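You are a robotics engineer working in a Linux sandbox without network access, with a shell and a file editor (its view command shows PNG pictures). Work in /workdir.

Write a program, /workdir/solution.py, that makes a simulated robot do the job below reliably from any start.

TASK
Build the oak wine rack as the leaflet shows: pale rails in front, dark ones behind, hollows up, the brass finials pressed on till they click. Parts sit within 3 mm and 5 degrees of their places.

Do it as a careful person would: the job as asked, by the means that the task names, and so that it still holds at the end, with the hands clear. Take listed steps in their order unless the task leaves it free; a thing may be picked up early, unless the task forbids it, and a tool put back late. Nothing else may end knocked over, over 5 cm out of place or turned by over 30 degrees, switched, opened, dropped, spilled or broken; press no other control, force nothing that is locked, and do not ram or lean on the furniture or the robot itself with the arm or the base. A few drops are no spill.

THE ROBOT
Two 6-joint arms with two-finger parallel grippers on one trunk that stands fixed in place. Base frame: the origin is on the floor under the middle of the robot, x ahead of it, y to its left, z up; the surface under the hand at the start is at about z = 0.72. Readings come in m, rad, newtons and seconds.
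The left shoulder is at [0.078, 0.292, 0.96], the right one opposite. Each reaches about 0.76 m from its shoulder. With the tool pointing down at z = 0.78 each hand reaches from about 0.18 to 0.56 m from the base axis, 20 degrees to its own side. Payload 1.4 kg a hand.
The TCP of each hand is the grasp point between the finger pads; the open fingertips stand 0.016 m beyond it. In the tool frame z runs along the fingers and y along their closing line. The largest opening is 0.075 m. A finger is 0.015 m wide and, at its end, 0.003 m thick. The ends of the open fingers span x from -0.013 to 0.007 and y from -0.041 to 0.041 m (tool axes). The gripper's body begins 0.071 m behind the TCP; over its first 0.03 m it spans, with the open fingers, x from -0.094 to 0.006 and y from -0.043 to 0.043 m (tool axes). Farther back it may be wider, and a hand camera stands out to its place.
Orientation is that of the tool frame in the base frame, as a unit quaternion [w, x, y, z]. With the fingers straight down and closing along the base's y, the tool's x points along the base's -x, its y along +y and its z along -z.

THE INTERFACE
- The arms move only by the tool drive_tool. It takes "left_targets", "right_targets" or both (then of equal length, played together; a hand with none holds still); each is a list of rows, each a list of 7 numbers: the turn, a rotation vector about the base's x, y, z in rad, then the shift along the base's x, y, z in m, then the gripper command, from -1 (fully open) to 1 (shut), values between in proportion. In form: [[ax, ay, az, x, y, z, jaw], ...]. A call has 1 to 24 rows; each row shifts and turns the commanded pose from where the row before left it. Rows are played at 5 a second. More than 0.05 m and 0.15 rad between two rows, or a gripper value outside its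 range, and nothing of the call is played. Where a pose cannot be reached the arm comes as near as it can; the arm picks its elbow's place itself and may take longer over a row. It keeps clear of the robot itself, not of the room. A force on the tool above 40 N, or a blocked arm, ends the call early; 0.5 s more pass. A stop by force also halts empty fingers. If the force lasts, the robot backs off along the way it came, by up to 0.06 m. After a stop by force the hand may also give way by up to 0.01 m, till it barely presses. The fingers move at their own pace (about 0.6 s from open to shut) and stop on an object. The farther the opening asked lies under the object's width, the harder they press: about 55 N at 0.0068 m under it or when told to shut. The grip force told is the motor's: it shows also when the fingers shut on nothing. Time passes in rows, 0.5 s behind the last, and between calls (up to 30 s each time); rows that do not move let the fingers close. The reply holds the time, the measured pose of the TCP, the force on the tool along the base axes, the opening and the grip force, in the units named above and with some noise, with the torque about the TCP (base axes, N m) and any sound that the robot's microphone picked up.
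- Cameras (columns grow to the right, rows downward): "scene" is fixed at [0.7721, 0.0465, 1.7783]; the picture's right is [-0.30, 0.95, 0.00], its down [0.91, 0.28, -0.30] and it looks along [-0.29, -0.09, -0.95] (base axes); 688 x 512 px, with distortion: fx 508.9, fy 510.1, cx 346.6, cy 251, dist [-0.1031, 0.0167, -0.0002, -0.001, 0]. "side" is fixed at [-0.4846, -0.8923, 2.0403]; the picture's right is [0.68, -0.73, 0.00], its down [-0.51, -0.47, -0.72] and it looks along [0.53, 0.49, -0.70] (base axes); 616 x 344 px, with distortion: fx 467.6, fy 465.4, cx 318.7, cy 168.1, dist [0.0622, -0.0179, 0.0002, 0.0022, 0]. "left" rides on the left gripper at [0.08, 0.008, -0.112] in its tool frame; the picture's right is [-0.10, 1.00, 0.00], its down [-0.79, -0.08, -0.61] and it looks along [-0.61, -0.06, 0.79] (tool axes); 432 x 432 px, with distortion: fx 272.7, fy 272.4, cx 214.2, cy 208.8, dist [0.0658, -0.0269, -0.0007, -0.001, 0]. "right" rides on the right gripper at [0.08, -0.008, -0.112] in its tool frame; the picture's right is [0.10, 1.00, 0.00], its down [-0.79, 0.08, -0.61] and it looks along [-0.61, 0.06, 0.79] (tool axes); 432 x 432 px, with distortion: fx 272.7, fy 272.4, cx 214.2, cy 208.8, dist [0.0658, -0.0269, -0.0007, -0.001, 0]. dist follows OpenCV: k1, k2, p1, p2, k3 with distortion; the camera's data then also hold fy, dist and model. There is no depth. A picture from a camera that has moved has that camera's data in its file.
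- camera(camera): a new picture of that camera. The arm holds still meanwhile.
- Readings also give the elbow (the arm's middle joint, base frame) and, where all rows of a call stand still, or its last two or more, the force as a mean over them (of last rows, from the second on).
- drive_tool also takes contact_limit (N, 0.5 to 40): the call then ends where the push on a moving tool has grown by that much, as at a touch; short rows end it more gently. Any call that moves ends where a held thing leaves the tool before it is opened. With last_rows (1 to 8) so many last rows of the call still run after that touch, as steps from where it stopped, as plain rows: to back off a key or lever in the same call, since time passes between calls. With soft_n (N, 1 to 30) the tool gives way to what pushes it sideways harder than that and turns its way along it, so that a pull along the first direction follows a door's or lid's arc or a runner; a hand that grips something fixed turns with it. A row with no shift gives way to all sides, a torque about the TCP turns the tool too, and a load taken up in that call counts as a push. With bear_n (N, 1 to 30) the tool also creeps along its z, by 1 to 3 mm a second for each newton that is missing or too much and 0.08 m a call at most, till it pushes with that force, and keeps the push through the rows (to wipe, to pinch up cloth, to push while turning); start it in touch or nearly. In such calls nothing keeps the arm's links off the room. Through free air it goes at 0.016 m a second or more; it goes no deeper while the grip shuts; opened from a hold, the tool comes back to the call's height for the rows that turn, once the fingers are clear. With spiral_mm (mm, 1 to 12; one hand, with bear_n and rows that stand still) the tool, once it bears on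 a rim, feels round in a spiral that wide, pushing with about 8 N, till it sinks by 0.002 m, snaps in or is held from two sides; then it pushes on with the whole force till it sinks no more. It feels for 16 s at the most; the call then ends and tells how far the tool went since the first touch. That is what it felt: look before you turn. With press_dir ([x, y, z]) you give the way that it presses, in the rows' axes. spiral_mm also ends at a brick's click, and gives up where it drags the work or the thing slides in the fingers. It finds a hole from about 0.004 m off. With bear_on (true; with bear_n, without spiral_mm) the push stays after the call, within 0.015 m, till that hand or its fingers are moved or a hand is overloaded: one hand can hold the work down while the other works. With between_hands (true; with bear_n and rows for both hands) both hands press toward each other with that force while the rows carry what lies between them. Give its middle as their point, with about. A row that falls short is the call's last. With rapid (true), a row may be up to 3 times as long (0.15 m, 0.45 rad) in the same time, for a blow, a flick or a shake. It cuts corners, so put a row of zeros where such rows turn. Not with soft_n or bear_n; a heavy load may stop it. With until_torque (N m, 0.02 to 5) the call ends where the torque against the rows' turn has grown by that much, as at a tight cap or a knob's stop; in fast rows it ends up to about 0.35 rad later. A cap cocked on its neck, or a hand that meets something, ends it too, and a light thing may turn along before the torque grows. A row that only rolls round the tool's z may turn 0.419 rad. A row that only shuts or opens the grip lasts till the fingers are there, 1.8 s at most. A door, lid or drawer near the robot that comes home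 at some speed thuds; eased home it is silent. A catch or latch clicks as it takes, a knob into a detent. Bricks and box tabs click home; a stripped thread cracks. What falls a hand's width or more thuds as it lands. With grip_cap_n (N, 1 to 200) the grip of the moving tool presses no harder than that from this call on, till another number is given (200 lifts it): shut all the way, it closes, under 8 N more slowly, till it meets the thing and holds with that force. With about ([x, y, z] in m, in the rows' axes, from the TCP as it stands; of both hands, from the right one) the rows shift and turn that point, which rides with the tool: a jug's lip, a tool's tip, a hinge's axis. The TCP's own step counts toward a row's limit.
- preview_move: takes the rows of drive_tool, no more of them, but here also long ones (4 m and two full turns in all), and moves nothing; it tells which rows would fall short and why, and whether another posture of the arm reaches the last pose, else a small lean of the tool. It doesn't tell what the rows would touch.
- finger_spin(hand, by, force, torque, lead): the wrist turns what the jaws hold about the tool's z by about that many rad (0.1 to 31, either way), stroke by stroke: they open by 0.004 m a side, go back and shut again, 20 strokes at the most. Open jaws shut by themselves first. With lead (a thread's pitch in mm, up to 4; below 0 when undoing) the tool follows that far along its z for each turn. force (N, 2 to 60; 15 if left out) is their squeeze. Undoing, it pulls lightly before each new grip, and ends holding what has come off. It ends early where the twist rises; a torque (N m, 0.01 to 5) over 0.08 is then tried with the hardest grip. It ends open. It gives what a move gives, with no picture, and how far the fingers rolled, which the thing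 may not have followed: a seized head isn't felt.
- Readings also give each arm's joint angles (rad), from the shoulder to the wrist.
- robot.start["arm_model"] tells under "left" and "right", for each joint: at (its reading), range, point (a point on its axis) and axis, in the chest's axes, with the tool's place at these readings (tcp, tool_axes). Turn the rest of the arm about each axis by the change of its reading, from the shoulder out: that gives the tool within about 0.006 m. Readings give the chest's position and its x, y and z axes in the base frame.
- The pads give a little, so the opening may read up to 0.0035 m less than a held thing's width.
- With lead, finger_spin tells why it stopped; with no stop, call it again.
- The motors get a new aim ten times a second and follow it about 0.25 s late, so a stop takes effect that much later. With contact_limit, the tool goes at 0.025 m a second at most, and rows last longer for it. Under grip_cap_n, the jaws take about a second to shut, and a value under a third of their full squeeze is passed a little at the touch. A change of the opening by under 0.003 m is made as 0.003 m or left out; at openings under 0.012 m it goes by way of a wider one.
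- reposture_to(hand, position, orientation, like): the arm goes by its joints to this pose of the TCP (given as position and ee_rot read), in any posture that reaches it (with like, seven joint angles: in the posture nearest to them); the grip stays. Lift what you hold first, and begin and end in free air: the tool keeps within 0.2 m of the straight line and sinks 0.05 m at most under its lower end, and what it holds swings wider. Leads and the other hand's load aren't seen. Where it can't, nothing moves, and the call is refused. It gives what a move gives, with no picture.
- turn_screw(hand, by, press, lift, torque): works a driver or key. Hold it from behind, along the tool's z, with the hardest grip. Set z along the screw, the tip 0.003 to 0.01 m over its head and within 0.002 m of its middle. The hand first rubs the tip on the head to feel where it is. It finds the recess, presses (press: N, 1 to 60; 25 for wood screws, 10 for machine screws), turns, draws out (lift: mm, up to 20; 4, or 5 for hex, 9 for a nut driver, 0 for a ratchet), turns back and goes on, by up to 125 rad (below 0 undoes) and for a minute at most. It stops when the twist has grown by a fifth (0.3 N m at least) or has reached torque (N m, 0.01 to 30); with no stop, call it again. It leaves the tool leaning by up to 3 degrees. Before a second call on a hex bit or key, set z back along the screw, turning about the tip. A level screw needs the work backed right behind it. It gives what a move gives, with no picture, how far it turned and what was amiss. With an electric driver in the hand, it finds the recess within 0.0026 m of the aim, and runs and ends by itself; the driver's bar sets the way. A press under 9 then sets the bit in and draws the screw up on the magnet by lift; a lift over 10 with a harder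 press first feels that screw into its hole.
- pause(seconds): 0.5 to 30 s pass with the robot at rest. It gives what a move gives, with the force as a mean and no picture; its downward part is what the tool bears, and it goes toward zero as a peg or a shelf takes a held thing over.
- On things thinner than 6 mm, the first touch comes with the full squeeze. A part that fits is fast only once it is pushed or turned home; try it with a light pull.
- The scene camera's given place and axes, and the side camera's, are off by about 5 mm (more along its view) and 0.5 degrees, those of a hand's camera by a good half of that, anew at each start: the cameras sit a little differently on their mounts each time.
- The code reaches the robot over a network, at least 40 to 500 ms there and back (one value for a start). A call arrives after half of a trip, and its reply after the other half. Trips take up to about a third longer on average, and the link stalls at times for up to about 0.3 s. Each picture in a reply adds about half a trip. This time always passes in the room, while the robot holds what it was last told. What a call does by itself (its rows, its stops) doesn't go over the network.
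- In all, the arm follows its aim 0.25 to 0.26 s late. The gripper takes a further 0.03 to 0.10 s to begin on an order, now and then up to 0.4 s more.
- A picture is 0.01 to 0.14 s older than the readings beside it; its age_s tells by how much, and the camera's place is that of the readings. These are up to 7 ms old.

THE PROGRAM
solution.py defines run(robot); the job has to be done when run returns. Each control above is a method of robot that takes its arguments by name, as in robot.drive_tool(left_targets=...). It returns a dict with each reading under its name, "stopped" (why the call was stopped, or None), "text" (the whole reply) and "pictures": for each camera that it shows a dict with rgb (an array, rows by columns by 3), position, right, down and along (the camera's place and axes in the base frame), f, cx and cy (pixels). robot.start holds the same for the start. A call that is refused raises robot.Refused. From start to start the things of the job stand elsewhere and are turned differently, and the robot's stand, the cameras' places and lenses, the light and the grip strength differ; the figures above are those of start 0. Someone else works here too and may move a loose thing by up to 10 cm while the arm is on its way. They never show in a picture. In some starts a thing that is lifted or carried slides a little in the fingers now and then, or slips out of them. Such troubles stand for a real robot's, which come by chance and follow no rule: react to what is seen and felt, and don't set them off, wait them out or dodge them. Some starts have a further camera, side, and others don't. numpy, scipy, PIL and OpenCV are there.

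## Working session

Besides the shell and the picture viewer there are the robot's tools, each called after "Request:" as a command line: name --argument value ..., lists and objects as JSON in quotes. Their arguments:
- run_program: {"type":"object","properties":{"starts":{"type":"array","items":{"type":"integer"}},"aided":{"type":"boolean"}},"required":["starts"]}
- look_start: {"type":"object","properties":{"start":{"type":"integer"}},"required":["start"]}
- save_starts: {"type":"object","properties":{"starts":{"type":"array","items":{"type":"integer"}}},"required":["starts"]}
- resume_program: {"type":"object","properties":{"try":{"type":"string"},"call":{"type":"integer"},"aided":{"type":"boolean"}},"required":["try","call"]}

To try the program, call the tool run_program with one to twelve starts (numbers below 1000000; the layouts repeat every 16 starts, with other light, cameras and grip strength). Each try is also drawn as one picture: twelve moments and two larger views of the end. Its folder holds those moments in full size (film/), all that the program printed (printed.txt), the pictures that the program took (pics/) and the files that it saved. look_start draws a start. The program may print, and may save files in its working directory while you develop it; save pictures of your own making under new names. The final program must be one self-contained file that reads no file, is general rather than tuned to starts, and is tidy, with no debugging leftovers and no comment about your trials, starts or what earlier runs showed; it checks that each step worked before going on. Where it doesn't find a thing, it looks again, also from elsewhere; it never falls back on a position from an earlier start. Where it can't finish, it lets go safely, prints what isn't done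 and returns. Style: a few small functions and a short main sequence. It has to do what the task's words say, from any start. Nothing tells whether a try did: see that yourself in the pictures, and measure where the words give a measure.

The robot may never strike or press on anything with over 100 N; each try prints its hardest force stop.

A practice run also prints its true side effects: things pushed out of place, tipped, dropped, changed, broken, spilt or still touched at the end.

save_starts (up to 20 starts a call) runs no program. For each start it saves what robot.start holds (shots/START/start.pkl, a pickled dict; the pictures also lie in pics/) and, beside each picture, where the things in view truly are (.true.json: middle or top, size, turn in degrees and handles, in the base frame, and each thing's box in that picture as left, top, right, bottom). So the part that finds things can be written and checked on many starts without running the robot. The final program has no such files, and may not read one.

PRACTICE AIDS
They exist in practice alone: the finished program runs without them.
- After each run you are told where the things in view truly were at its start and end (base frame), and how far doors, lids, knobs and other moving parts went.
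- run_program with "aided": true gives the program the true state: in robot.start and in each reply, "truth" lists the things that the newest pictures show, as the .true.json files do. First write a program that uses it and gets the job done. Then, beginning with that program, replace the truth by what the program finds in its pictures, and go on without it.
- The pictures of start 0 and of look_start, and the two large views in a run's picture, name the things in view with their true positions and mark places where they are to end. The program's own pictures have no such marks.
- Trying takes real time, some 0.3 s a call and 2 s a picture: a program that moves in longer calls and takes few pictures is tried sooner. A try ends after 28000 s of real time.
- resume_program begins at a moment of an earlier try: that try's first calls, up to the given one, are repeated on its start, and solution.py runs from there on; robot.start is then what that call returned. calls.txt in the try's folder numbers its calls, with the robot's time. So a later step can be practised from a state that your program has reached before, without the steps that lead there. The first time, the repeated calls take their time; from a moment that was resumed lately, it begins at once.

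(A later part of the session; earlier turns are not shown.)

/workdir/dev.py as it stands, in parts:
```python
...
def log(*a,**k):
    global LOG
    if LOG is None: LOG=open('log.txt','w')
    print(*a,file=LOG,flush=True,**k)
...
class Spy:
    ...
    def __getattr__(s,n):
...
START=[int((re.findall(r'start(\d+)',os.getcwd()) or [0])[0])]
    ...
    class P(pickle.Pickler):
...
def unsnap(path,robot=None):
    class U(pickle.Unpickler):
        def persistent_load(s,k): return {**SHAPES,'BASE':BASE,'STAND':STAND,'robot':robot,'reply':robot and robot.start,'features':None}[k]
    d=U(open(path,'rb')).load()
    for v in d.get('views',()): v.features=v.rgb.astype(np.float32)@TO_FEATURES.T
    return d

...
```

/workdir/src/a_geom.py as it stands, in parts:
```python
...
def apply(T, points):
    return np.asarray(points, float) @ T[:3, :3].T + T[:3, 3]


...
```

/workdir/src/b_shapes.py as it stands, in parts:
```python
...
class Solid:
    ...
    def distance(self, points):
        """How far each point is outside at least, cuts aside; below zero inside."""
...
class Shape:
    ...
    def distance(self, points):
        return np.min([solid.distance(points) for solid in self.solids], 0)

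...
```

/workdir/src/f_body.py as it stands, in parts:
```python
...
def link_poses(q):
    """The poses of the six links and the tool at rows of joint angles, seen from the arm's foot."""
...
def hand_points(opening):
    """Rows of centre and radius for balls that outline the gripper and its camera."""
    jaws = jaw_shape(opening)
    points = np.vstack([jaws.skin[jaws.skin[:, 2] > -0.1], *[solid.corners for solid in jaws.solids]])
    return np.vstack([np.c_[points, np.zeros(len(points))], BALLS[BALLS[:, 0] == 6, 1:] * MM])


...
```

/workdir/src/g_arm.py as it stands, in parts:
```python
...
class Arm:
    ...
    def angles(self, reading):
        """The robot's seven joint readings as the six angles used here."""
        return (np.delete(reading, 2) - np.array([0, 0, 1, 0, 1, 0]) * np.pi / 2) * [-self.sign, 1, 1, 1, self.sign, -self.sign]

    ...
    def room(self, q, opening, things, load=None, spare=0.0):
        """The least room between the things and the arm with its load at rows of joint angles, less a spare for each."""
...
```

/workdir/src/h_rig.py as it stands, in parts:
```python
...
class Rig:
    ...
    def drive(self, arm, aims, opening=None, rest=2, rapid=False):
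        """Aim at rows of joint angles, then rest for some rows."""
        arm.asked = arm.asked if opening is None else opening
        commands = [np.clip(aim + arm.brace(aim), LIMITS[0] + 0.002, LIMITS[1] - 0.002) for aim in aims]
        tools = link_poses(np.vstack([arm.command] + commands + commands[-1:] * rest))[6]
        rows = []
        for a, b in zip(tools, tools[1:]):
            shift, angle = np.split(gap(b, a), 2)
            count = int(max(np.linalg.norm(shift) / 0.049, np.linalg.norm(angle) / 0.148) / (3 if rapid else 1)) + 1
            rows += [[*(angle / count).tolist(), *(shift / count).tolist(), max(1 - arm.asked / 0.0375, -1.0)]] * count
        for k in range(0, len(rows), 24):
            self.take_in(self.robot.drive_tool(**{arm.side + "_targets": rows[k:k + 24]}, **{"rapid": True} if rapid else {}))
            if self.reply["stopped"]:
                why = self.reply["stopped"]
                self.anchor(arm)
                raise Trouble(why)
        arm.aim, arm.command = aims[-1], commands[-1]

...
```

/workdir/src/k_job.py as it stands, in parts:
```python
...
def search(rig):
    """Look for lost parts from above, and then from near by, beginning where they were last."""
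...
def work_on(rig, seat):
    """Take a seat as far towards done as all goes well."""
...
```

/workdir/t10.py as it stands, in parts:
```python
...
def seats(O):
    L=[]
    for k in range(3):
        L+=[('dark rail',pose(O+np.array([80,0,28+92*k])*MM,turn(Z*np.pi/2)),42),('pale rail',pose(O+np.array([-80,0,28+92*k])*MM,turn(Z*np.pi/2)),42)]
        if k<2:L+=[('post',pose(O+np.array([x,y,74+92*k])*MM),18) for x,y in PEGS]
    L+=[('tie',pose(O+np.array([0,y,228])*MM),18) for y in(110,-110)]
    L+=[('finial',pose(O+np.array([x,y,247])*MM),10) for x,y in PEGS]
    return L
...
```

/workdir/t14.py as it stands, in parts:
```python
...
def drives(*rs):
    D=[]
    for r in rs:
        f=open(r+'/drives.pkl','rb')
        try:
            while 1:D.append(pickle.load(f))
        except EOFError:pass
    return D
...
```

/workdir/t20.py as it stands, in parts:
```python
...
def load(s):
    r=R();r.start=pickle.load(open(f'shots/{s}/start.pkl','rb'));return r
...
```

View /workdir/runs/018_start5/film.png

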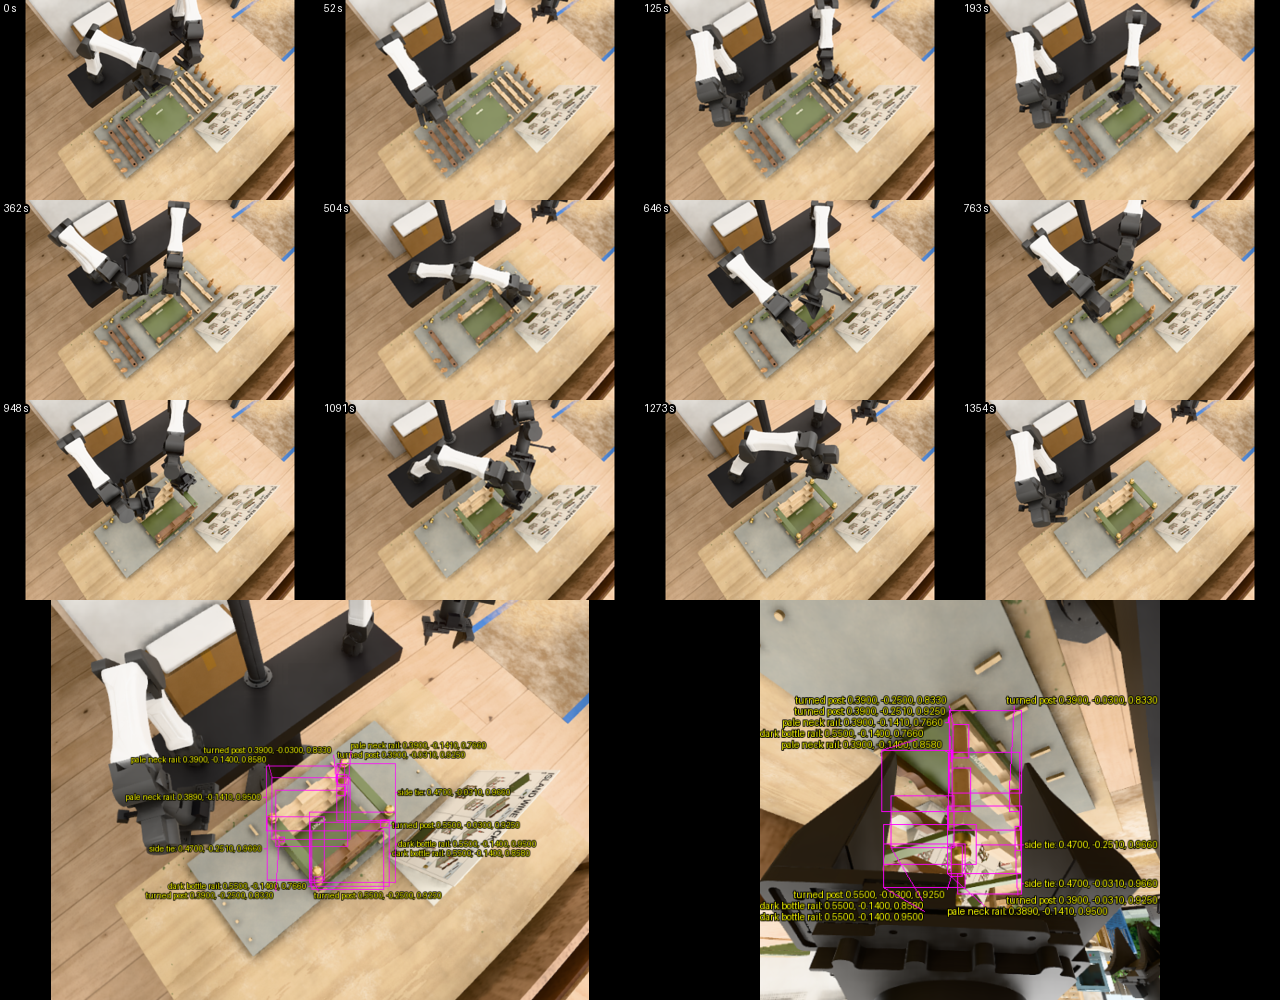

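```bash
cd /workdir; grep -n -A22 '== seat 3' runs/018_start30/log.txt | head -48 | cut -c1-250; echo; grep -n -A16 '== seat 14' runs/018_start13/log.txt | head -20 | cut -c1-250
```

```text
145:== seat 3 post [1] call 131 clock 243.8 09:09:48
146- look#38 ['scene'] [0.86]
147-  travel left left [ 4.32  7.83 -1.42  6.76 -3.48  8.18] cpu 1.7 clock 260.8
148-- pick [-106 -352   34] tilt0 yaw0 r p[ 0  0 22] z[ 0.3  0.  -1. ] y[0. 1. 0.] c0.00 s0
149-  travel right left [-226.66  143.79  -69.08 -254.61 -289.07 -208.85] cpu 0.1 clock 264.3
150- look#39 ['right'] [0.85] r d[-1.08 -0.17 -0.3   0.19  3.61 -0.34] | post 1.0 d[-0.15 -0.24 -0.01  0.2  -0.38 -0.3 ] est-true [-0.21  0.26 -0.06] tilt 0
151-  slide [  78.75 -107.49  -46.68] left [ 129.22 -177.91  -59.28 -526.55 -318.86 -115.39] F [0.4, -1.4, 0.1] w 43.9
152- look#40 ['right'] [0.72] r d[ 0.31  0.38  0.46  2.24 -0.81  0.7 ] | post 0.88 d[ 0.06 -0.13  0.02 -0.09  0.03 -0.18] est-true [-0.14  0.14 -0.04] tilt 0
153-  slide [ 133.71 -179.64  -77.11] left [ 115.31 -145.91  -62.47 -443.3  -271.09 -101.23] F [-1.0, 0.1, 0.1] w 43.9
154-  settle [ 115.31 -145.91  -62.47  -26.6   -16.27   -6.07] -> [ 115.31 -145.91  -62.47  -26.6   -16.27   -6.07]
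155-- RECOVER the hand does not get round the post call 139
156-  travel right left [ -759.5    179.65  -869.9    723.95  -154.7  -1807.33] cpu 0.0 clock 271.9
157- look#41 ['scene'] [0.86]
158:== seat 3 post [1] call 141 clock 271.9 09:10:21
159- look#42 ['scene'] [0.86]
160-- pick [-106 -352   34] tilt0 yaw0 r p[ 0  0 22] z[ 0.3  0.  -1. ] y[0. 1. 0.] c0.00 s0
161-  travel right left [-478.3   208.62 -146.74 -247.43 -495.74 -427.08] cpu 0.2 clock 282.2
162- look#43 ['right'] [0.73] r d[-0.28  0.07  0.11 -0.02  1.02  1.07] | post 1.0 d[ 0.14 -0.3   0.02 -0.   -0.07 -0.43] est-true [-0.12 -0.03 -0.01] tilt 0
163-  slide [ 127.24 -176.23  -58.91] left [ 111.38 -145.86  -48.72 -447.75 -272.33 -109.85] F [-0.8, -0.4, -0.6] w 43.9
164- look#44 ['right'] [0.73] r d[ 0.51 -0.57  0.04 -3.44 -1.58 -0.71] | post 0.96 d[-0.12  0.3  -0.06  0.14 -0.72  0.54] est-true [-0.25  0.26 -0.06] tilt 0
165-  slide [ 115.31 -146.19  -66.2 ] left [ 131.41 -172.61  -75.17 -518.7  -315.78 -129.33] F [0.4, 0.7, 1.0] w 43.9
166-  settle [ 131.41 -172.61  -75.17  -31.12  -18.95   -7.76] -> [ 131.41 -172.61  -75.17  -31.12  -18.95   -7.76]
167-- RECOVER the hand does not get round the post call 150
168-  travel right left [ -747.59   175.61  -874.01   712.61  -163.44 -1790.66] cpu 0.0 clock 290.7
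169- look#45 ['scene'] [0.86]
170:== seat 3 post [1] call 152 clock 290.7 09:10:44
171- look#46 ['scene'] [0.86]
172-- pick [-106 -352   34] tilt0 yaw0 r p[ 0  0 22] z[ 0.3  0.  -1. ] y[0. 1. 0.] c0.00 s0
173-  travel right left [-466.62  199.14 -146.08 -258.42 -501.7  -411.52] cpu 0.2 clock 301.5
174- look#47 ['right'] [0.72] r d[-0.24  0.51  0.31  2.86  1.31  0.61] | post 0.88 d[ 0.15 -0.35  0.   -0.05 -0.09 -0.54] est-true [-0.13 -0.04 -0.06] tilt 0
175-  slide [ 129.04 -174.78  -58.8 ] left [ 109.04 -146.81  -49.36 -449.72 -279.88 -111.  ] F [-1.3, 1.0, -0.6] w 43.9
176- look#48 ['right'] [0.72] r d[ 0.52 -0.39 -0.08 -2.59 -1.71 -0.61] | post 0.93 d[-0.18  0.18 -0.03  0.01 -0.49  0.7 ] est-true [-0.32  0.15 -0.09] tilt 0
177-  slide [ 112.85 -147.36  -66.64] left [ 131.61 -175.78  -75.67 -526.56 -332.31 -132.52] F [-0.1, 0.6, 1.0] w 43.9
178-  settle [ 131.61 -175.78  -75.67  -31.59  -19.94   -7.95] -> [ 131.61 -175.78  -75.67  -31.59  -19.94   -7.95]
179-- RECOVER the hand does not get round the post call 161
180-  travel right left [ -753.31   157.51  -865.06   712.18  -168.18 -1799.03] cpu 0.0 clock 310.3
181- look#49 ['scene'] [0.86]
182:== seat 3 post [1] call 163 clock 310.3 09:11:12
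183- look#50 ['scene'] [0.86]
184-- pick [-106 -352   34] tilt0 yaw0 r p[ 0  0 22] z[ 0.3  0.  -1. ] y[0. 1. 0.] c0.00 s0
185-  travel right left [-473.91  180.25 -135.49 -261.01 -505.76 -421.2 ] cpu 0.0 clock 320.0
186- look#51 ['right'] [0.71] r d[-0.47  0.14  0.01  1.13  2.82 -0.47] | post 1.0 d[ 0.23 -0.31 -0.   -0.06 -0.1  -0.75] est-true [-0.13 -0.11 -0.09] tilt 0
187-  slide [ 128.76 -176.62  -58.82] left [ 112.55 -148.55  -48.57 -455.23 -291.96 -113.77] F [-2.3, 0.7, -0.4] w 43.9
188- look#52 ['right'] [0.7] r d[ 0.19 -0.1   0.05 -1.14 -0.77 -0.08] | post 0.91 d[-0.22  0.31 -0.02 -0.1  -0.32  1.31] est-true [-0.36  0.2  -0.11] tilt 0
189-  slide [ 116.65 -149.36  -66.02] left [ 128.11 -171.61  -72.85 -515.45 -326.2  -124.88] F [-0.4, -0.2, -0.4] w 43.9
190-  settle [ 128.11 -171.61  -72.85  -30.93  -19.57   -7.49] -> [ 128.11 -171.61  -72.85  -30.93  -19.57   -7.49]
191-- RECOVER the hand does not get round the post call 171
192-  travel right left [ -744.68   151.67  -863.61   714.99  -165.97 -1786.04] cpu 0.0 clock 328.3

548:== seat 14 tie [0, 2] call 582 clock 1022.0 09:27:51
549- look#148 ['scene'] [0.79]
550-  travel right left [-2.22  9.6  -9.34 10.39 -3.72 -7.98] cpu 0.4 clock 1032.8
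551-- pick [-163  110   13] tilt0 yaw90 l p[0 0 8] z[-0.7  0.  -0.7] y[-0. -1. -0.] c0.57 s0
552-  travel left left [  5.64  33.91   9.99 -42.1   -1.86   2.58] cpu 0.2 clock 1037.5
553- look#149 ['left'] [0.76] l d[ 1.16  0.59 -0.19  3.69 -0.01 -0.96] | tie 0.94 d[-0.18 -0.06  0.02  0.02 -0.14  2.81] est-true [-0.29 -0.18 -0.09] tilt 0
554-  slide [ -0.63 -18.1  -29.25] left [  0.08   0.67 -11.1   -1.09  -0.94   5.35] F [0.6, 0.4, 1.2] w 44.5
555- look#150 ['left'] [0.81] l d[-0.97  0.7  -0.42  1.23  6.74  2.15] | tie 0.86 d[-0.05  0.15  0.01 -0.02 -0.21  0.95] est-true [-0.34 -0.03 -0.08] tilt 0
556-  slide [  1.21 -12.63 -23.31] left [  4.76   3.16  -6.82   1.27 -16.89   9.12] F [-0.2, -0.1, 1.0] w 44.5
557-  settle [ 4.76  3.16 -6.82  0.08 -1.01  0.55] -> [ 4.76  3.16 -6.82  0.08 -1.01  0.55]
558-- RECOVER the hand does not get round the tie call 590
559-  slide [ 0.85 28.29 28.27] left [ -3.06   3.55 -14.59  -5.55  12.55   6.91] F [0.3, -0.2, -1.2] w 44.5
560-  travel left left [ 13.84  -5.21  64.24 -46.12  -0.91   1.29] cpu 0.0 clock 1050.8
561- look#151 ['scene'] [0.79]
562:== seat 14 tie [0, 2] call 594 clock 1050.8 09:28:14
563- look#152 ['scene'] [0.79]
564-- pick [-163  110   13] tilt0 yaw90 l p[ 0  0 -8] z[-0.7  0.   0.7] y[0. 1. 0.] c0.61 s0
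565-  travel left left [ 17.7   27.68   5.88 -26.78  -8.02  17.19] cpu 0.0 clock 1057.5
566- look#153 ['left'] [0.76] l d[ 0.56  0.87 -0.46  4.45  0.72 -1.37] | tie 0.96 d[ 0.03  0.03  0.01 -0.06 -0.21 -0.27] est-true [-0.23 -0.03 -0.07] tilt 0
567-  slide [  0.24 -18.4  -26.43] left [ 2.55  2.97 -7.59 -2.33 -7.83 10.87] F [-0.7, 0.2, 1.4] w 43.9
```

```bash
cd /workdir && sed -n 108,145p runs/018_start30/log.txt | cut -c1-220; cat t14.py; python - <<'E'
import pickle,numpy as np
np.set_printoptions(precision=2,suppress=True,linewidth=220)
f=open('/workdir/runs/018_start30/drives.pkl','rb')
while 1:
    try:d=pickle.load(f)
    except EOFError:break
    if 118<d['n']<137 and d['side']=='right': print(d['n'],d['who'],len(d['aims']),d['q0'],d['aims'][-1],d['q'])
E
```

```text
   step want [0.  9.5 0.  0.  0.  0. ] got [ 0.38  4.81 -0.39 -2.32 -1.12  0.19] lead [-4.03 24.19 -6.36  9.29  5.36  4.1 ] F [0.3, 0.5, 0.4]
   step want [0.   5.38 0.   0.   0.   0.  ] got [-0.85 10.49 -1.4  -3.74  1.66  0.15] lead [-3.19 19.09 -4.96 13.03  3.7   3.95] F [-0.3, 0.8, 0.7]
  slide [  0.89  -1.33 -30.67] left [ 0.07 -0.32  0.06 -2.61  1.18  3.95] F [0.0, -1.8, 3.0] w 23.6
 look#27 ['left', 'right'] [0.87, 0.88] l d[-0.11  0.43 -0.01  1.57  0.1   0.34] r d[-0.04  0.    0.08  0.02  0.08 -0.04] | pale rail 0.85 d[-0.14  0.43 -0.07 -3.19  0.52  1.2 ] est-true [-0.38  0.54 -0.15] tilt 0
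  slide [ 0.29 -0.03 45.  ] left [ 0.62  0.6   0.85  3.28  2.3  -0.08] F [-0.3, 0.1, -0.7] w 43.7
 look#28 ['left', 'right'] [0.92, 0.89] l d[ 0.84 -0.24  0.22 -1.28 -2.26 -0.44] r d[-0.03 -0.01  0.09  0.01  0.04 -0.04] | pale rail 0.92 d[-0.4   0.5  -0.33 -1.21 -0.54 -1.45] est-true [-0.4   0.5  -0.33] tilt 0
  heights [-0.47 -0.2 ] astray 0.7
== seat 2 post [0] call 97 clock 179.1 09:08:15
 look#29 ['scene'] [0.87]
  travel right left [-0.29 -9.45  0.26  1.03 -0.75 -1.61] cpu 0.0 clock 191.7
- pick [-106  352   34] tilt0 yaw-0 l p[ 0  0 22] z[-0.3  0.  -1. ] y[-0. -1. -0.] c0.00 s0
  travel left left [ 1.99 -8.05 -3.08 -1.47 -1.02 -4.73] cpu 1.6 clock 200.0
 look#30 ['left'] [0.89] l d[ 0.29 -0.55  0.18 -3.65 -1.39  0.44] | post 0.84 d[ 0.16  0.12 -0.03  0.27 -0.27  0.29] est-true [-0.39 -0.26  0.16] tilt 0
  slide [  8.85   3.6  -24.48] left [  2.79   0.3    3.27   1.42 -12.46   2.67] F [-0.4, -0.1, 0.5] w 43.7
 look#31 ['left'] [0.88] l d[ 0.52  0.16  0.34 -0.48 -1.75  0.59] | post 0.78 d[ 0.18  0.13 -0.02 -0.18 -0.19 -0.37] est-true [-0.22 -0.12  0.14] tilt 0
  slide [  7.09   1.48 -14.34] left [ 0.81  0.09  1.47  1.81 -6.84 -3.24] F [-0.3, 0.0, 1.3] w 43.7
  settle [ 0.81  0.09  1.47  0.11 -0.41 -0.19] -> [ 0.81  0.09  1.47  0.11 -0.41 -0.19]
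  slide [ 0.  0. 40.] left [-0.81 -0.3  -1.77 -2.03  8.01 -0.51] F [0.1, -0.3, -1.8] w 22.6
 look#32 ['left'] [0.89] l d[-0.03 -0.11  0.04 -1.21  0.1   0.7 ] | post 0.88 d[ 0.04 -0.29  0.12 -4.72  7.08  0.67] est-true [0.71 0.22 0.03] tilt 0
- place l p[ 1  0 20] z[-0.3 -0.  -1. ] y[ 0. -1.  0.] c0.01 s0 call 109
  travel left left [  0.3   13.2  -20.3   11.68  -2.63  -3.9 ] cpu 0.1 clock 217.0
  travel right left [ -3.72 -12.7   11.58  -6.12   3.39  -2.56] cpu 0.0 clock 222.8
 look#33 ['left', 'right'] [0.88, 0.93] l d[-1.56 -2.78 -0.32 -1.89  1.64 -9.58] r d[ 1.24 -0.11  0.52  0.91 -3.88 -1.9 ] | post 0.75 d[-1.99 -2.55  0.08 -3.24 -0.78 -9.57] est-true [ 0.27 -0.05  1.39] tilt 1
  slide [  1.71  -1.96 -15.39] left [ 1.14 -1.   -0.31 -2.    2.84  5.12] F [0.2, -0.2, 0.3] w 22.6
 look#34 ['left', 'right'] [0.87, 0.94] l d[ 0.32  0.98 -0.17  1.14 -0.33  2.72] r d[-0.05  0.09  0.01 -0.16 -0.17  0.03] | post 0.65 d[ 0.19  1.08 -0.01  0.71 -1.01  2.72] est-true [-0.11 -0.26  1.28] tilt 0
   step want [  0.    13.72 -14.8    0.     0.   -19.58] got [  1.05  18.27  -6.59  -1.1   -0.17 -18.04] lead [  1.64  17.26 -18.39   1.52  -6.35  -9.8 ] F [-2.5, 0.9, -0.8]
   step want [  0.     0.   -10.3    0.     0.    -6.01] got [ -0.58   4.53 -14.4   -0.37   0.5   -9.26] lead [  2.22  12.74 -14.29   1.89  -6.85  -6.55] F [-1.8, 0.1, 0.7]
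   step want [ 0.   -5.84  0.    4.58  0.    0.  ] got [ 0.87 -1.13 -8.89 11.86 -0.23 -0.67] lead [  1.36 -18.37  -5.41   0.49  -6.62  -5.87] F [0.6, -1.0, -1.6]
  settle [ 2.87 -2.81 -0.91 -0.1   0.15] -> [-0.65  0.4   0.18  0.11 -0.09]
 look#35 ['left', 'right'] [0.88, 0.94] l d[-0.07  0.1  -0.28  0.1   0.37  0.55] r d[-0.02  0.09  0.02 -0.05 -0.18  0.16] | post 0.69 d[-0.15  0.15 -0.2  -0.33 -0.38  0.55] est-true [-0.25  0.37  1.36] tilt 0
   step want [ 0.   23.04  0.    0.    0.    0.  ] got [-1.03 16.4   1.92 -0.88 -0.2  -2.87] lead [ 2.69 20.14 -7.29  1.91 -6.2  -2.73] F [-2.4, -0.1, -0.8]
   step want [0.   7.88 0.   0.   0.   0.  ] got [-0.38 11.25 -1.79 -4.92 -0.38  0.63] lead [ 3.07 16.77 -5.51  6.83 -5.82 -3.36] F [-1.3, 0.0, 0.8]
  slide [ 0.02  0.15 -9.53] left [ 0.17  0.6  -1.12  2.76 -2.15 -6.19] F [2.2, -1.9, -0.5] w 22.6
 look#36 ['left', 'right'] [0.86, 0.94] l d[ 0.27  0.81 -0.01  1.07 -0.58  1.29] r d[-0.14  0.11 -0.06  0.05  0.28  0.28] | post 0.5 d[ 0.24  0.83  0.04  0.57 -0.97  1.28] est-true [0.05 0.06 1.2 ] tilt 0
  slide [-9.91  5.83 43.51] left [0.41 1.94 1.03 0.95 1.29 3.25] F [0.7, -0.7, -0.6] w 43.7
 look#37 ['left', 'right'] [0.86, 0.94] l d[ 0.45  0.43  0.29 -0.46 -1.2   0.82] r d[-0.04  0.07 -0.02 -0.11  0.05 -0.01] | post 0.55 d[-0.2  -0.42  0.4   1.83 -0.8   0.  ] est-true [-0.21  0.54  0.4 ] tilt 0
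  heights [0.4] astray 0.4
== seat 3 post [1] call 131 clock 243.8 09:09:48
import sys;from dev import *
def drives(*rs):
    D=[]
    for r in rs:
        f=open(r+'/drives.pkl','rb')
        try:
            while 1:D.append(pickle.load(f))
        except EOFError:pass
    return D
if __name__=='__main__':
    np.set_printoptions(precision=0,suppress=True)
    for d in drives(sys.argv[1])[int(sys.argv[2]):int(sys.argv[3]) if len(sys.argv)>3 else None]:
        print(d['n'],d['side'][0],d['who'].split('/')[-1],'q',d['q']*1e3,'moved',(d['q']-d['q0'])*1e3,'lead',(d['aim']-d['q'])*1e3,d['F'],d['T'])
134 travel/travel/pick 22 [0.57 0.32 0.11 0.5  0.31 1.32] [-0.17 -0.03  0.86  0.43  0.    0.06] [ 0.06 -0.19  0.94  0.7   0.28  0.28]
136 slide/slide/close_in 16 [ 0.06 -0.19  0.95  0.7   0.28  0.28] [-0.18  0.07  0.89  0.3  -0.01  0.06] [ 0.32 -0.25  1.03  0.69  0.5   0.52]
```

```bash
cd /workdir && grep -h TEXT runs/018*/log.txt | cut -c1-160 | sed 's/[0-9.]\+/N/g' | sort | uniq -c | sort -rn | head; grep -h 'travel' runs/018*/log.txt | python -c "
import sys,re,numpy as np
for l in sys.stdin:
    v=np.array(re.search(r'\[(.*)\]',l).group(1).split(),float)
    if abs(v).max()>45: print(l.strip())
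" | head -40
```

```text
travel left left [ 13.84  -5.21  64.24 -46.12  -0.91   1.29] cpu 0.0 clock 1050.8
travel left left [ 13.53  -7.23  56.77 -42.27  -1.26   4.4 ] cpu 0.0 clock 1069.7
travel left left [ 12.08  -5.53  58.61 -43.75  -1.68   3.88] cpu 0.0 clock 1089.2
travel left left [  7.14  16.37  21.69 -46.85  -2.33  -1.76] cpu 0.0 clock 1095.7
travel left left [ 17.54  -7.2   61.77 -41.69  -5.29  10.79] cpu 0.0 clock 1108.0
travel left left [  9.86  20.94  21.07 -45.39  -5.77   0.61] cpu 0.0 clock 1115.0
travel left left [ 15.42  -8.56  58.35 -44.44  -1.3   -1.62] cpu 0.1 clock 1127.7
travel right left [ -1.63 -23.3   47.13 -31.59   0.45   1.45] cpu 0.0 clock 1263.8
travel right left [ -1.16 -52.49  84.4  -51.18   1.85  -2.45] cpu 0.0 clock 1407.8
travel right left [-226.66  143.79  -69.08 -254.61 -289.07 -208.85] cpu 0.1 clock 264.3
travel right left [ -759.5    179.65  -869.9    723.95  -154.7  -1807.33] cpu 0.0 clock 271.9
travel right left [-478.3   208.62 -146.74 -247.43 -495.74 -427.08] cpu 0.2 clock 282.2
travel right left [ -747.59   175.61  -874.01   712.61  -163.44 -1790.66] cpu 0.0 clock 290.7
travel right left [-466.62  199.14 -146.08 -258.42 -501.7  -411.52] cpu 0.2 clock 301.5
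travel right left [ -753.31   157.51  -865.06   712.18  -168.18 -1799.03] cpu 0.0 clock 310.3
travel right left [-473.91  180.25 -135.49 -261.01 -505.76 -421.2 ] cpu 0.0 clock 320.0
travel right left [ -744.68   151.67  -863.61   714.99  -165.97 -1786.04] cpu 0.0 clock 328.3
travel right left [-465.46  174.18 -134.2  -258.32 -504.18 -410.93] cpu 0.0 clock 338.0
travel right left [ -733.27   160.08  -857.     692.11  -159.25 -1771.35] cpu 0.0 clock 346.2
travel left left [  1.84  21.65 -58.62  46.19  16.72   1.59] cpu 0.0 clock 1147.2
travel left left [ -6.65  13.91 -45.6   -7.22  -3.05  -5.99] cpu 0.1 clock 493.0
```

```bash
cd /workdir && cat > solution.py <<'E'
import sys;sys.path.insert(0,'/workdir')
from dev import *
import dev
class Spy2(Spy):
    def drive_tool(s,**k):
        p=s.r.preview_move(**k);log('PREVIEW',p['text'][:1500])
        o=Spy.__getattr__(s,'drive_tool')(**k);log('REPLY',[k for k in o],re.sub('truth.*','',o['text'])[:2500]);return o
def run(robot):
    spy=Spy2(robot);rig=unsnap('/workdir/runs/018_start30/call131.pkl',spy)['rig'];spy.n=131;dev.START[0]=30
    def stop(*a): raise SystemExit
    lib.close_in=stop
    try: work_on(rig,rig.seats[3])
    except (Exception,SystemExit):
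        import traceback;log(traceback.format_exc())
E
```

```text
(no output)
```

Request:
resume_program --try "018_start30" --call 131 --aided true

```text
start 30: the program ran to its end; ended at 262 s after 5 calls; force stops 0; side effects: none; picture: runs/019_start30/film.png
truly, at the start (base frame, m): pale neck rail middle [0.4, 0.19, 0.75], turned 0.0 degrees; dark bottle rail middle [0.4, -0.17, 0.75], turned 0.0 degrees; turned post middle [0.5, 0.362, 0.793], turned -90.0 degrees; turned post middle [0.438, 0.362, 0.793], turned -90.0 degrees; turned post middle [0.376, 0.362, 0.793], turned -90.0 degrees; turned post middle [0.314, 0.362, 0.793], turned -90.0 degrees; pale neck rail middle [0.4, 0.246, 0.75], turned 0.0 degrees; dark bottle rail middle [0.4, -0.226, 0.75], turned 0.0 degrees; turned post middle [0.5, -0.342, 0.793], turned -90.0 degrees; turned post middle [0.438, -0.342, 0.793], turned -90.0 degrees; turned post middle [0.376, -0.342, 0.793], turned -90.0 degrees; turned post middle [0.314, -0.342, 0.793], turned -90.0 degrees; pale neck rail middle [0.4, 0.302, 0.75], turned 0.0 degrees; dark bottle rail middle [0.4, -0.282, 0.75], turned 0.0 degrees; side tie middle [0.257, 0.12, 0.751], turned 0.0 degrees; side tie middle [0.257, -0.1, 0.751], turned 0.0 degrees
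truly, at the end (base frame, m): pale neck rail middle [0.34, 0.01, 0.766], turned -90.0 degrees; dark bottle rail middle [0.4, -0.17, 0.75], turned 0.0 degrees; turned post middle [0.5, 0.362, 0.793], turned -90.0 degrees; turned post middle [0.438, 0.362, 0.793], turned -90.0 degrees; turned post middle [0.376, 0.362, 0.793], turned -90.0 degrees; turned post middle [0.5, 0.119, 0.833], turned -136.0 degrees; pale neck rail middle [0.4, 0.246, 0.75], turned 0.0 degrees; dark bottle rail middle [0.5, 0.009, 0.766], turned 90.0 degrees; turned post middle [0.5, -0.342, 0.793], turned -90.0 degrees; turned post middle [0.438, -0.342, 0.793], turned -90.0 degrees; turned post middle [0.376, -0.342, 0.793], turned -90.0 degrees; turned post middle [0.314, -0.342, 0.793], turned -90.0 degrees; pale neck rail middle [0.4, 0.302, 0.75], turned 0.0 degrees; dark bottle rail middle [0.4, -0.282, 0.75], turned 0.0 degrees; side tie middle [0.257, 0.12, 0.751], turned 0.0 degrees; side tie middle [0.257, -0.1, 0.751], turned 0.0 degrees
```

```bash
cd /workdir && cut -c1-700 runs/019*/log.txt | grep -v '^left_\|^chest' | head -70
```

```text
== seat 3 post [1] call 131 clock 244.4 10:08:56
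 look#1 ['scene'] [0.87]
PREVIEW every row is in reach
REPLY ['stopped', 'text', 'clock', 'left_position', 'left_ee_rot', 'left_contact_force', 'left_mean force', 'left_ft_torque', 'left_gripper_width', 'left_grasp_force', 'left_joint angles', 'left_elbow', 'right_position', 'right_ee_rot', 'right_contact_force', 'right_mean force', 'right_ft_torque', 'right_gripper_width', 'right_grasp_force', 'right_joint angles', 'right_elbow', "left joints allow a turn about the tool's z of", 'chest position', 'chest axes', 'truth', 'pictures'] clock: 258.2
right_position: [0.4095, 0.0306, 0.9809]
right_ee_rot: [0.064, 0.301, 0.889, 0.338]
right_contact_force: [-1.8, -0.9, -0.1]
right_mean force: [-0.5, -0.87, 0.1]
right_ft_torque: [0.0, 0.01, 0.06]
right_gripper_width: 0.075
right_grasp_force: 0.1
right_joint angles: [0.567, 0.316, 0.0, 1.684, 0.499, 1.262, 1.321]
right_elbow: [0.146, -0.245, 1.211]
left joints allow a turn about the tool's z of: [0.698, -3.665]
  travel left left [ 3.19  0.08  5.02 -0.06 -2.86  4.04] cpu 1.6 clock 258.2
- pick [-106 -351   34] tilt0 yaw0 r p[ 0  0 22] z[ 0.3  0.  -1. ] y[0. 1. 0.] c0.00 s0
PREVIEW right hand would fall short: row 13 (row 13: the arm would meet the robot's body; short by 0.009 m and 0.017 rad; another posture of the arm reaches the last pose)
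REPLY ['stopped', 'text', 'clock', 'left_position', 'left_ee_rot', 'left_contact_force', 'left_ft_torque', 'left_gripper_width', 'left_grasp_force', 'left_joint angles', 'left_elbow', 'right_position', 'right_ee_rot', 'right_contact_force', 'right_ft_torque', 'right_gripper_width', 'right_grasp_force', 'right_joint angles', 'right_elbow', 'right hand out of reach, approached as far as the arm can', "right joints allow a turn about the tool's z of", 'chest position', 'chest axes', 'truth', 'pictures'] clock: 261.9
right_position: [0.2311, -0.2321, 0.8604]
right_ee_rot: [0.034, 0.098, 0.983, 0.149]
right_contact_force: [3.5, 0.4, -0.4]
right_ft_torque: [0.05, -0.03, 0.03]
right_gripper_width: 0.0439
right_grasp_force: 0.2
right_joint angles: [0.058, -0.185, 0.0, 2.517, 0.695, 1.288, 0.272]
right_elbow: [0.0309, -0.3023, 1.219]
right hand out of reach, approached as far as the arm can: row 13 (row 13: the arm would meet the robot's body; short by 0.009 m and 0.017 rad)
right joints allow a turn about the tool's z of: [1.92, 0.0]
  travel right left [-225.02  142.32  -70.09 -253.81 -287.63 -203.73] cpu 0.1 clock 261.9
Traceback (most recent call last):
  File "solution.py", line 12, in run
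    try: work_on(rig,rig.seats[3])
         ~~~~~~~^^^^^^^^^^^^^^^^^^
  File "/workdir/dev.py", line 92, in g
    r=f(*a,**k)
  File "/workdir/src/k_job.py", line 165, in work_on
    fetch(rig, seat, offers)
    ~~~~~^^^^^^^^^^^^^^^^^^^
  File "/workdir/src/k_job.py", line 156, in fetch
    pick(rig, part, hold)
    ~~~~^^^^^^^^^^^^^^^^^
  File "/workdir/dev.py", line 92, in g
    r=f(*a,**k)
  File "/workdir/src/j_skills.py", line 87, in pick
    close_in(rig, part, hold, [arm.side])
    ~~~~~~~~^^^^^^^^^^^^^^^^^^^^^^^^^^^^^
  File "solution.py", line 10, in stop
    def stop(*a): raise SystemExit
                  ^^^^^^^^^^^^^^^^
SystemExit
```

```bash
cd /workdir && cat > t25.py <<'E'
from dev import *
from t14 import drives
def info(rig,arm,q,op=0.044):
    L=arm.foot@link_poses(q)[:,0];h=hand_points(round(op/MM));P=apply(L[6],h[:,:3]);st=rig.fixtures[0]
    d=st.shape.distance(apply(inv(st.pose),P))-h[:,3];k=d.argmin()
    b=rod((0,0,-70),(0,0,40),40).distance(P-arm.foot[:3,3])-h[:,3];j=b.argmin()
    print('q',q,'stand %.1f'%(d[k]*1e3),h[k]*1e3,P[k]*1e3,'| base %.1f'%(b[j]*1e3),h[j]*1e3,'| true room %.1f'%(arm.room(q,op,[st])*1e3))
rig=unsnap('runs/018_start30/call131.pkl')['rig'];arm=rig.arms[1]
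info(rig,arm,arm.angles([0.058, -0.185, 0.0, 2.517, 0.695, 1.288, 0.272]))
d=[d for d in drives('runs/018_start30') if d['n']==134][0]
for q in d['aims'][9:]: info(rig,arm,q)
print()
rig=unsnap('runs/018_start13/call582.pkl')['rig'];arm=rig.arms[0]
for d in drives('runs/018_start13'):
    if d['side']=='left' and 570<d['n']<592: print(d['n'],d['who'],(d['aim']-d['q'])*1e3)
d=[d for d in drives('runs/018_start13') if d['n']==585][0]
for q in d['aims']: info(rig,arm,q)
E
python t25.py
```

```text
q [ 0.06 -0.18  0.95  0.69  0.28  0.27] stand 53.6 [  6.5 -47.  -56.    0. ] [ 210.65 -290.92  899.4 ] | base 31.3 [  84.    0. -116.   22.] | true room 20.0
q [ 0.19 -0.06  0.72  0.65  0.29  0.55] stand 87.3 [  84.    0. -116.   22.] [ 197.1  -194.34  991.9 ] | base 111.1 [  84.    0. -116.   22.] | true room 20.0
q [ 0.13 -0.11  0.81  0.67  0.29  0.44] stand 72.3 [  84.    0. -116.   22.] [ 174.82 -217.38  982.66] | base 79.5 [  84.    0. -116.   22.] | true room 20.0
q [ 0.08 -0.16  0.9   0.69  0.28  0.33] stand 61.9 [  84.    0. -116.   22.] [ 151.06 -238.66  973.78] | base 47.8 [  84.    0. -116.   22.] | true room 20.0
q [ 0.03 -0.21  0.97  0.71  0.28  0.23] stand 44.7 [  6.5 -47.  -56.    0. ] [ 202.03 -299.19  896.88] | base 19.7 [  84.    0. -116.   22.] | true room 20.0
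q [-0.01 -0.14  0.94  0.67  0.19  0.24] stand 45.5 [  84.    0. -116.   22.] [ 144.5  -261.61  957.39] | base 30.8 [  84.    0. -116.   22.] | true room 20.0
q [-0.05 -0.11  0.94  0.65  0.11  0.24] stand 39.2 [  84.    0. -116.   22.] [ 150.69 -268.4   951.08] | base 34.0 [  84.    0. -116.   22.] | true room 20.0
q [-0.09 -0.08  0.93  0.63  0.04  0.25] stand 33.3 [  84.    0. -116.   22.] [ 155.97 -275.32  945.22] | base 37.1 [  84.    0. -116.   22.] | true room 20.0
q [-0.13 -0.05  0.92  0.62 -0.03  0.25] stand 28.0 [  84.    0. -116.   22.] [ 160.39 -282.16  939.86] | base 40.0 [  84.    0. -116.   22.] | true room 20.0
q [-0.15 -0.03  0.91  0.59 -0.07  0.23] stand 24.1 [  84.    0. -116.   22.] [ 165.07 -290.15  935.44] | base 43.5 [  84.    0. -116.   22.] | true room 20.0
q [-0.16 -0.03  0.9   0.55 -0.03  0.18] stand 23.3 [  84.    0. -116.   22.] [ 173.06 -296.1   932.61] | base 51.1 [  84.    0. -116.   22.] | true room 20.0
q [-0.16 -0.03  0.89  0.51 -0.02  0.14] stand 23.9 [  84.    0. -116.   22.] [ 180.7  -302.6   929.78] | base 58.7 [  84.    0. -116.   22.] | true room 20.0
q [-0.17 -0.03  0.88  0.47 -0.01  0.1 ] stand 26.1 [  84.    0. -116.   22.] [ 188.17 -308.86  927.34] | base 66.5 [  84.    0. -116.   22.] | true room 20.0
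q [-0.17 -0.03  0.86  0.43  0.    0.06] stand 29.7 [  84.    0. -116.   22.] [ 195.65 -315.03  925.21] | base 74.5 [  84.    0. -116.   22.] | true room 20.0

571 step/settle/settle [  5.98 -23.34  21.91 -14.06   8.17 -11.96]
572 step/settle/settle [  7.63 -23.81  22.86 -17.45   5.48 -13.79]
575 step/engage/place [  6.31   6.52  15.28 -11.88   5.87 -11.55]
576 slide/slide/place [  6.01 -38.15  73.48 -65.59 -13.92  -8.85]
579 place/g/deliver [  7.23 -38.2   73.91 -63.83 -13.94  -9.2 ]
580 slide/slide/let_go [  7.27 -40.37  69.47 -49.04 -13.65  -2.26]
586 travel/travel/pick [ 11.57  48.01  27.27 -55.76   5.65  -5.2 ]
588 slide/slide/close_in [  5.45  48.74  30.88 -66.33  -1.78  -8.66]
590 slide/slide/close_in [  6.83  51.56  25.16 -59.3    5.04  -4.39]
591 g/g/fill [  7.49  51.84  24.89 -59.45   4.29  -4.12]
q [ 0.86  0.28 -0.56  1.19 -0.19  0.32] stand 273.2 [  84.    0. -116.   22.] [ 230.63  544.81 1160.04] | base 282.0 [  84.    0. -116.   22.] | true room 20.0
q [ 0.89  0.26 -0.58  1.2  -0.21  0.33] stand 281.3 [  84.    0. -116.   22.] [ 221.18  546.16 1170.77] | base 284.3 [  84.    0. -116.   22.] | true room 20.0
q [ 0.92  0.24 -0.6   1.2  -0.23  0.34] stand 290.0 [  84.    0. -116.   22.] [ 211.06  546.83 1181.93] | base 286.7 [  84.    0. -116.   22.] | true room 20.0
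q [ 0.95  0.21 -0.63  1.21 -0.25  0.35] stand 299.4 [  84.    0. -116.   22.] [ 200.09  546.71 1193.7 ] | base 289.3 [  84.    0. -116.   22.] | true room 20.0
q [ 0.98  0.18 -0.66  1.22 -0.27  0.36] stand 309.6 [  84.    0. -116.   22.] [ 188.13  545.56 1206.23] | base 292.2 [  84.    0. -116.   22.] | true room 20.0
q [ 1.02  0.15 -0.69  1.23 -0.3   0.37] stand 320.8 [  84.    0. -116.   22.] [ 175.1   543.13 1219.56] | base 295.3 [  84.    0. -116.   22.] | true room 20.0
q [ 1.04  0.12 -0.7   1.24 -0.31  0.36] stand 328.9 [  84.    0. -116.   22.] [ 166.81  536.1  1230.13] | base 295.8 [  84.    0. -116.   22.] | true room 20.0
q [ 0.96  0.11 -0.64  1.24 -0.26  0.28] stand 315.1 [  84.    0. -116.   22.] [ 185.23  515.82 1219.62] | base 281.5 [  84.    0. -116.   22.] | true room 20.0
q [ 0.89  0.1  -0.6   1.25 -0.23  0.19] stand 307.5 [  84.    0. -116.   22.] [ 202.09  493.89 1213.65] | base 270.9 [  84.    0. -116.   22.] | true room 20.0
q [ 0.81  0.09 -0.56  1.26 -0.2   0.1 ] stand 302.1 [  84.    0. -116.   22.] [ 218.11  469.61 1208.  ] | base 261.0 [  84.    0. -116.   22.] | true room 20.0
q [ 0.72  0.08 -0.51  1.27 -0.16  0.01] stand 299.4 [  84.    0. -116.   22.] [ 232.83  443.24 1202.66] | base 252.0 [  84.    0. -116.   22.] | true room 20.0
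q [ 0.64  0.06 -0.46  1.28 -0.12 -0.09] stand 297.7 [  84.    0. -116.   22.] [ 245.79  415.19 1197.54] | base 244.3 [  84.    0. -116.   22.] | true room 20.0
q [ 0.54  0.05 -0.41  1.3  -0.08 -0.19] stand 296.0 [  84.    0. -116.   22.] [ 256.65  385.96 1192.49] | base 237.9 [  84.    0. -116.   22.] | true room 20.0
q [ 0.45  0.04 -0.35  1.31 -0.04 -0.29] stand 293.9 [  84.    0. -116.   22.] [ 265.12  356.14 1187.32] | base 232.8 [  84.    0. -116.   22.] | true room 20.0
q [ 0.36  0.03 -0.3   1.32 -0.   -0.4 ] stand 290.9 [  84.    0. -116.   22.] [ 271.04  326.31 1181.86] | base 228.8 [  84.    0. -116.   22.] | true room 20.0
q [ 0.27  0.01 -0.25  1.33  0.04 -0.5 ] stand 283.7 [ 6.5 25.  16.   0. ] [ 362.85  387.72 1086.42] | base 225.7 [  84.    0. -116.   22.] | true room 20.0
q [ 0.18 -0.   -0.2   1.34  0.08 -0.6 ] stand 272.3 [ 6.5 25.  16.   0. ] [ 358.26  359.43 1074.7 ] | base 223.3 [  84.    0. -116.   22.] | true room 20.0
q [ 0.09 -0.01 -0.15  1.35  0.11 -0.7 ] stand 259.9 [ 6.5 25.  16.   0. ] [ 351.45  333.48 1063.72] | base 221.4 [  84.    0. -116.   22.] | true room 20.0
q [ 0.   -0.02 -0.1   1.36  0.15 -0.8 ] stand 246.7 [ 6.5 25.  16.   0. ] [ 342.92  310.13 1053.46] | base 219.6 [  84.    0. -116.   22.] | true room 20.0
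q [-0.08 -0.04 -0.05  1.37  0.19 -0.89] stand 233.0 [ 6.5 25.  16.   0. ] [ 333.16  289.45 1043.89] | base 218.0 [  84.    0. -116.   22.] | true room 20.0
q [-0.16 -0.05 -0.01  1.38  0.22 -0.98] stand 219.2 [ 6.5 25.  16.   0. ] [ 322.58  271.35 1034.95] | base 214.2 [  6.5  47.  -56.    0. ] | true room 20.0
q [-0.23 -0.06  0.03  1.39  0.25 -1.06] stand 205.3 [ 6.5 25.  16.   0. ] [ 311.46  255.61 1026.54] | base 204.4 [  6.5  47.  -56.    0. ] | true room 20.0
q [-0.31 -0.07  0.08  1.4   0.28 -1.15] stand 191.4 [ 6.5 25.  16.   0. ] [ 299.96  241.93 1018.53] | base 195.1 [  6.5  47.  -56.    0. ] | true room 20.0
q [-0.38 -0.08  0.12  1.41  0.32 -1.23] stand 177.3 [ 6.5 25.  16.   0. ] [ 288.07  229.99 1010.76] | base 186.1 [  6.5  47.  -56.    0. ] | true room 20.0
q [-0.45 -0.09  0.16  1.42  0.35 -1.32] stand 163.0 [ 6.5 25.  16.   0. ] [ 275.67  219.51 1003.02] | base 177.2 [  6.5  47.  -56.    0. ] | true room 20.0
```

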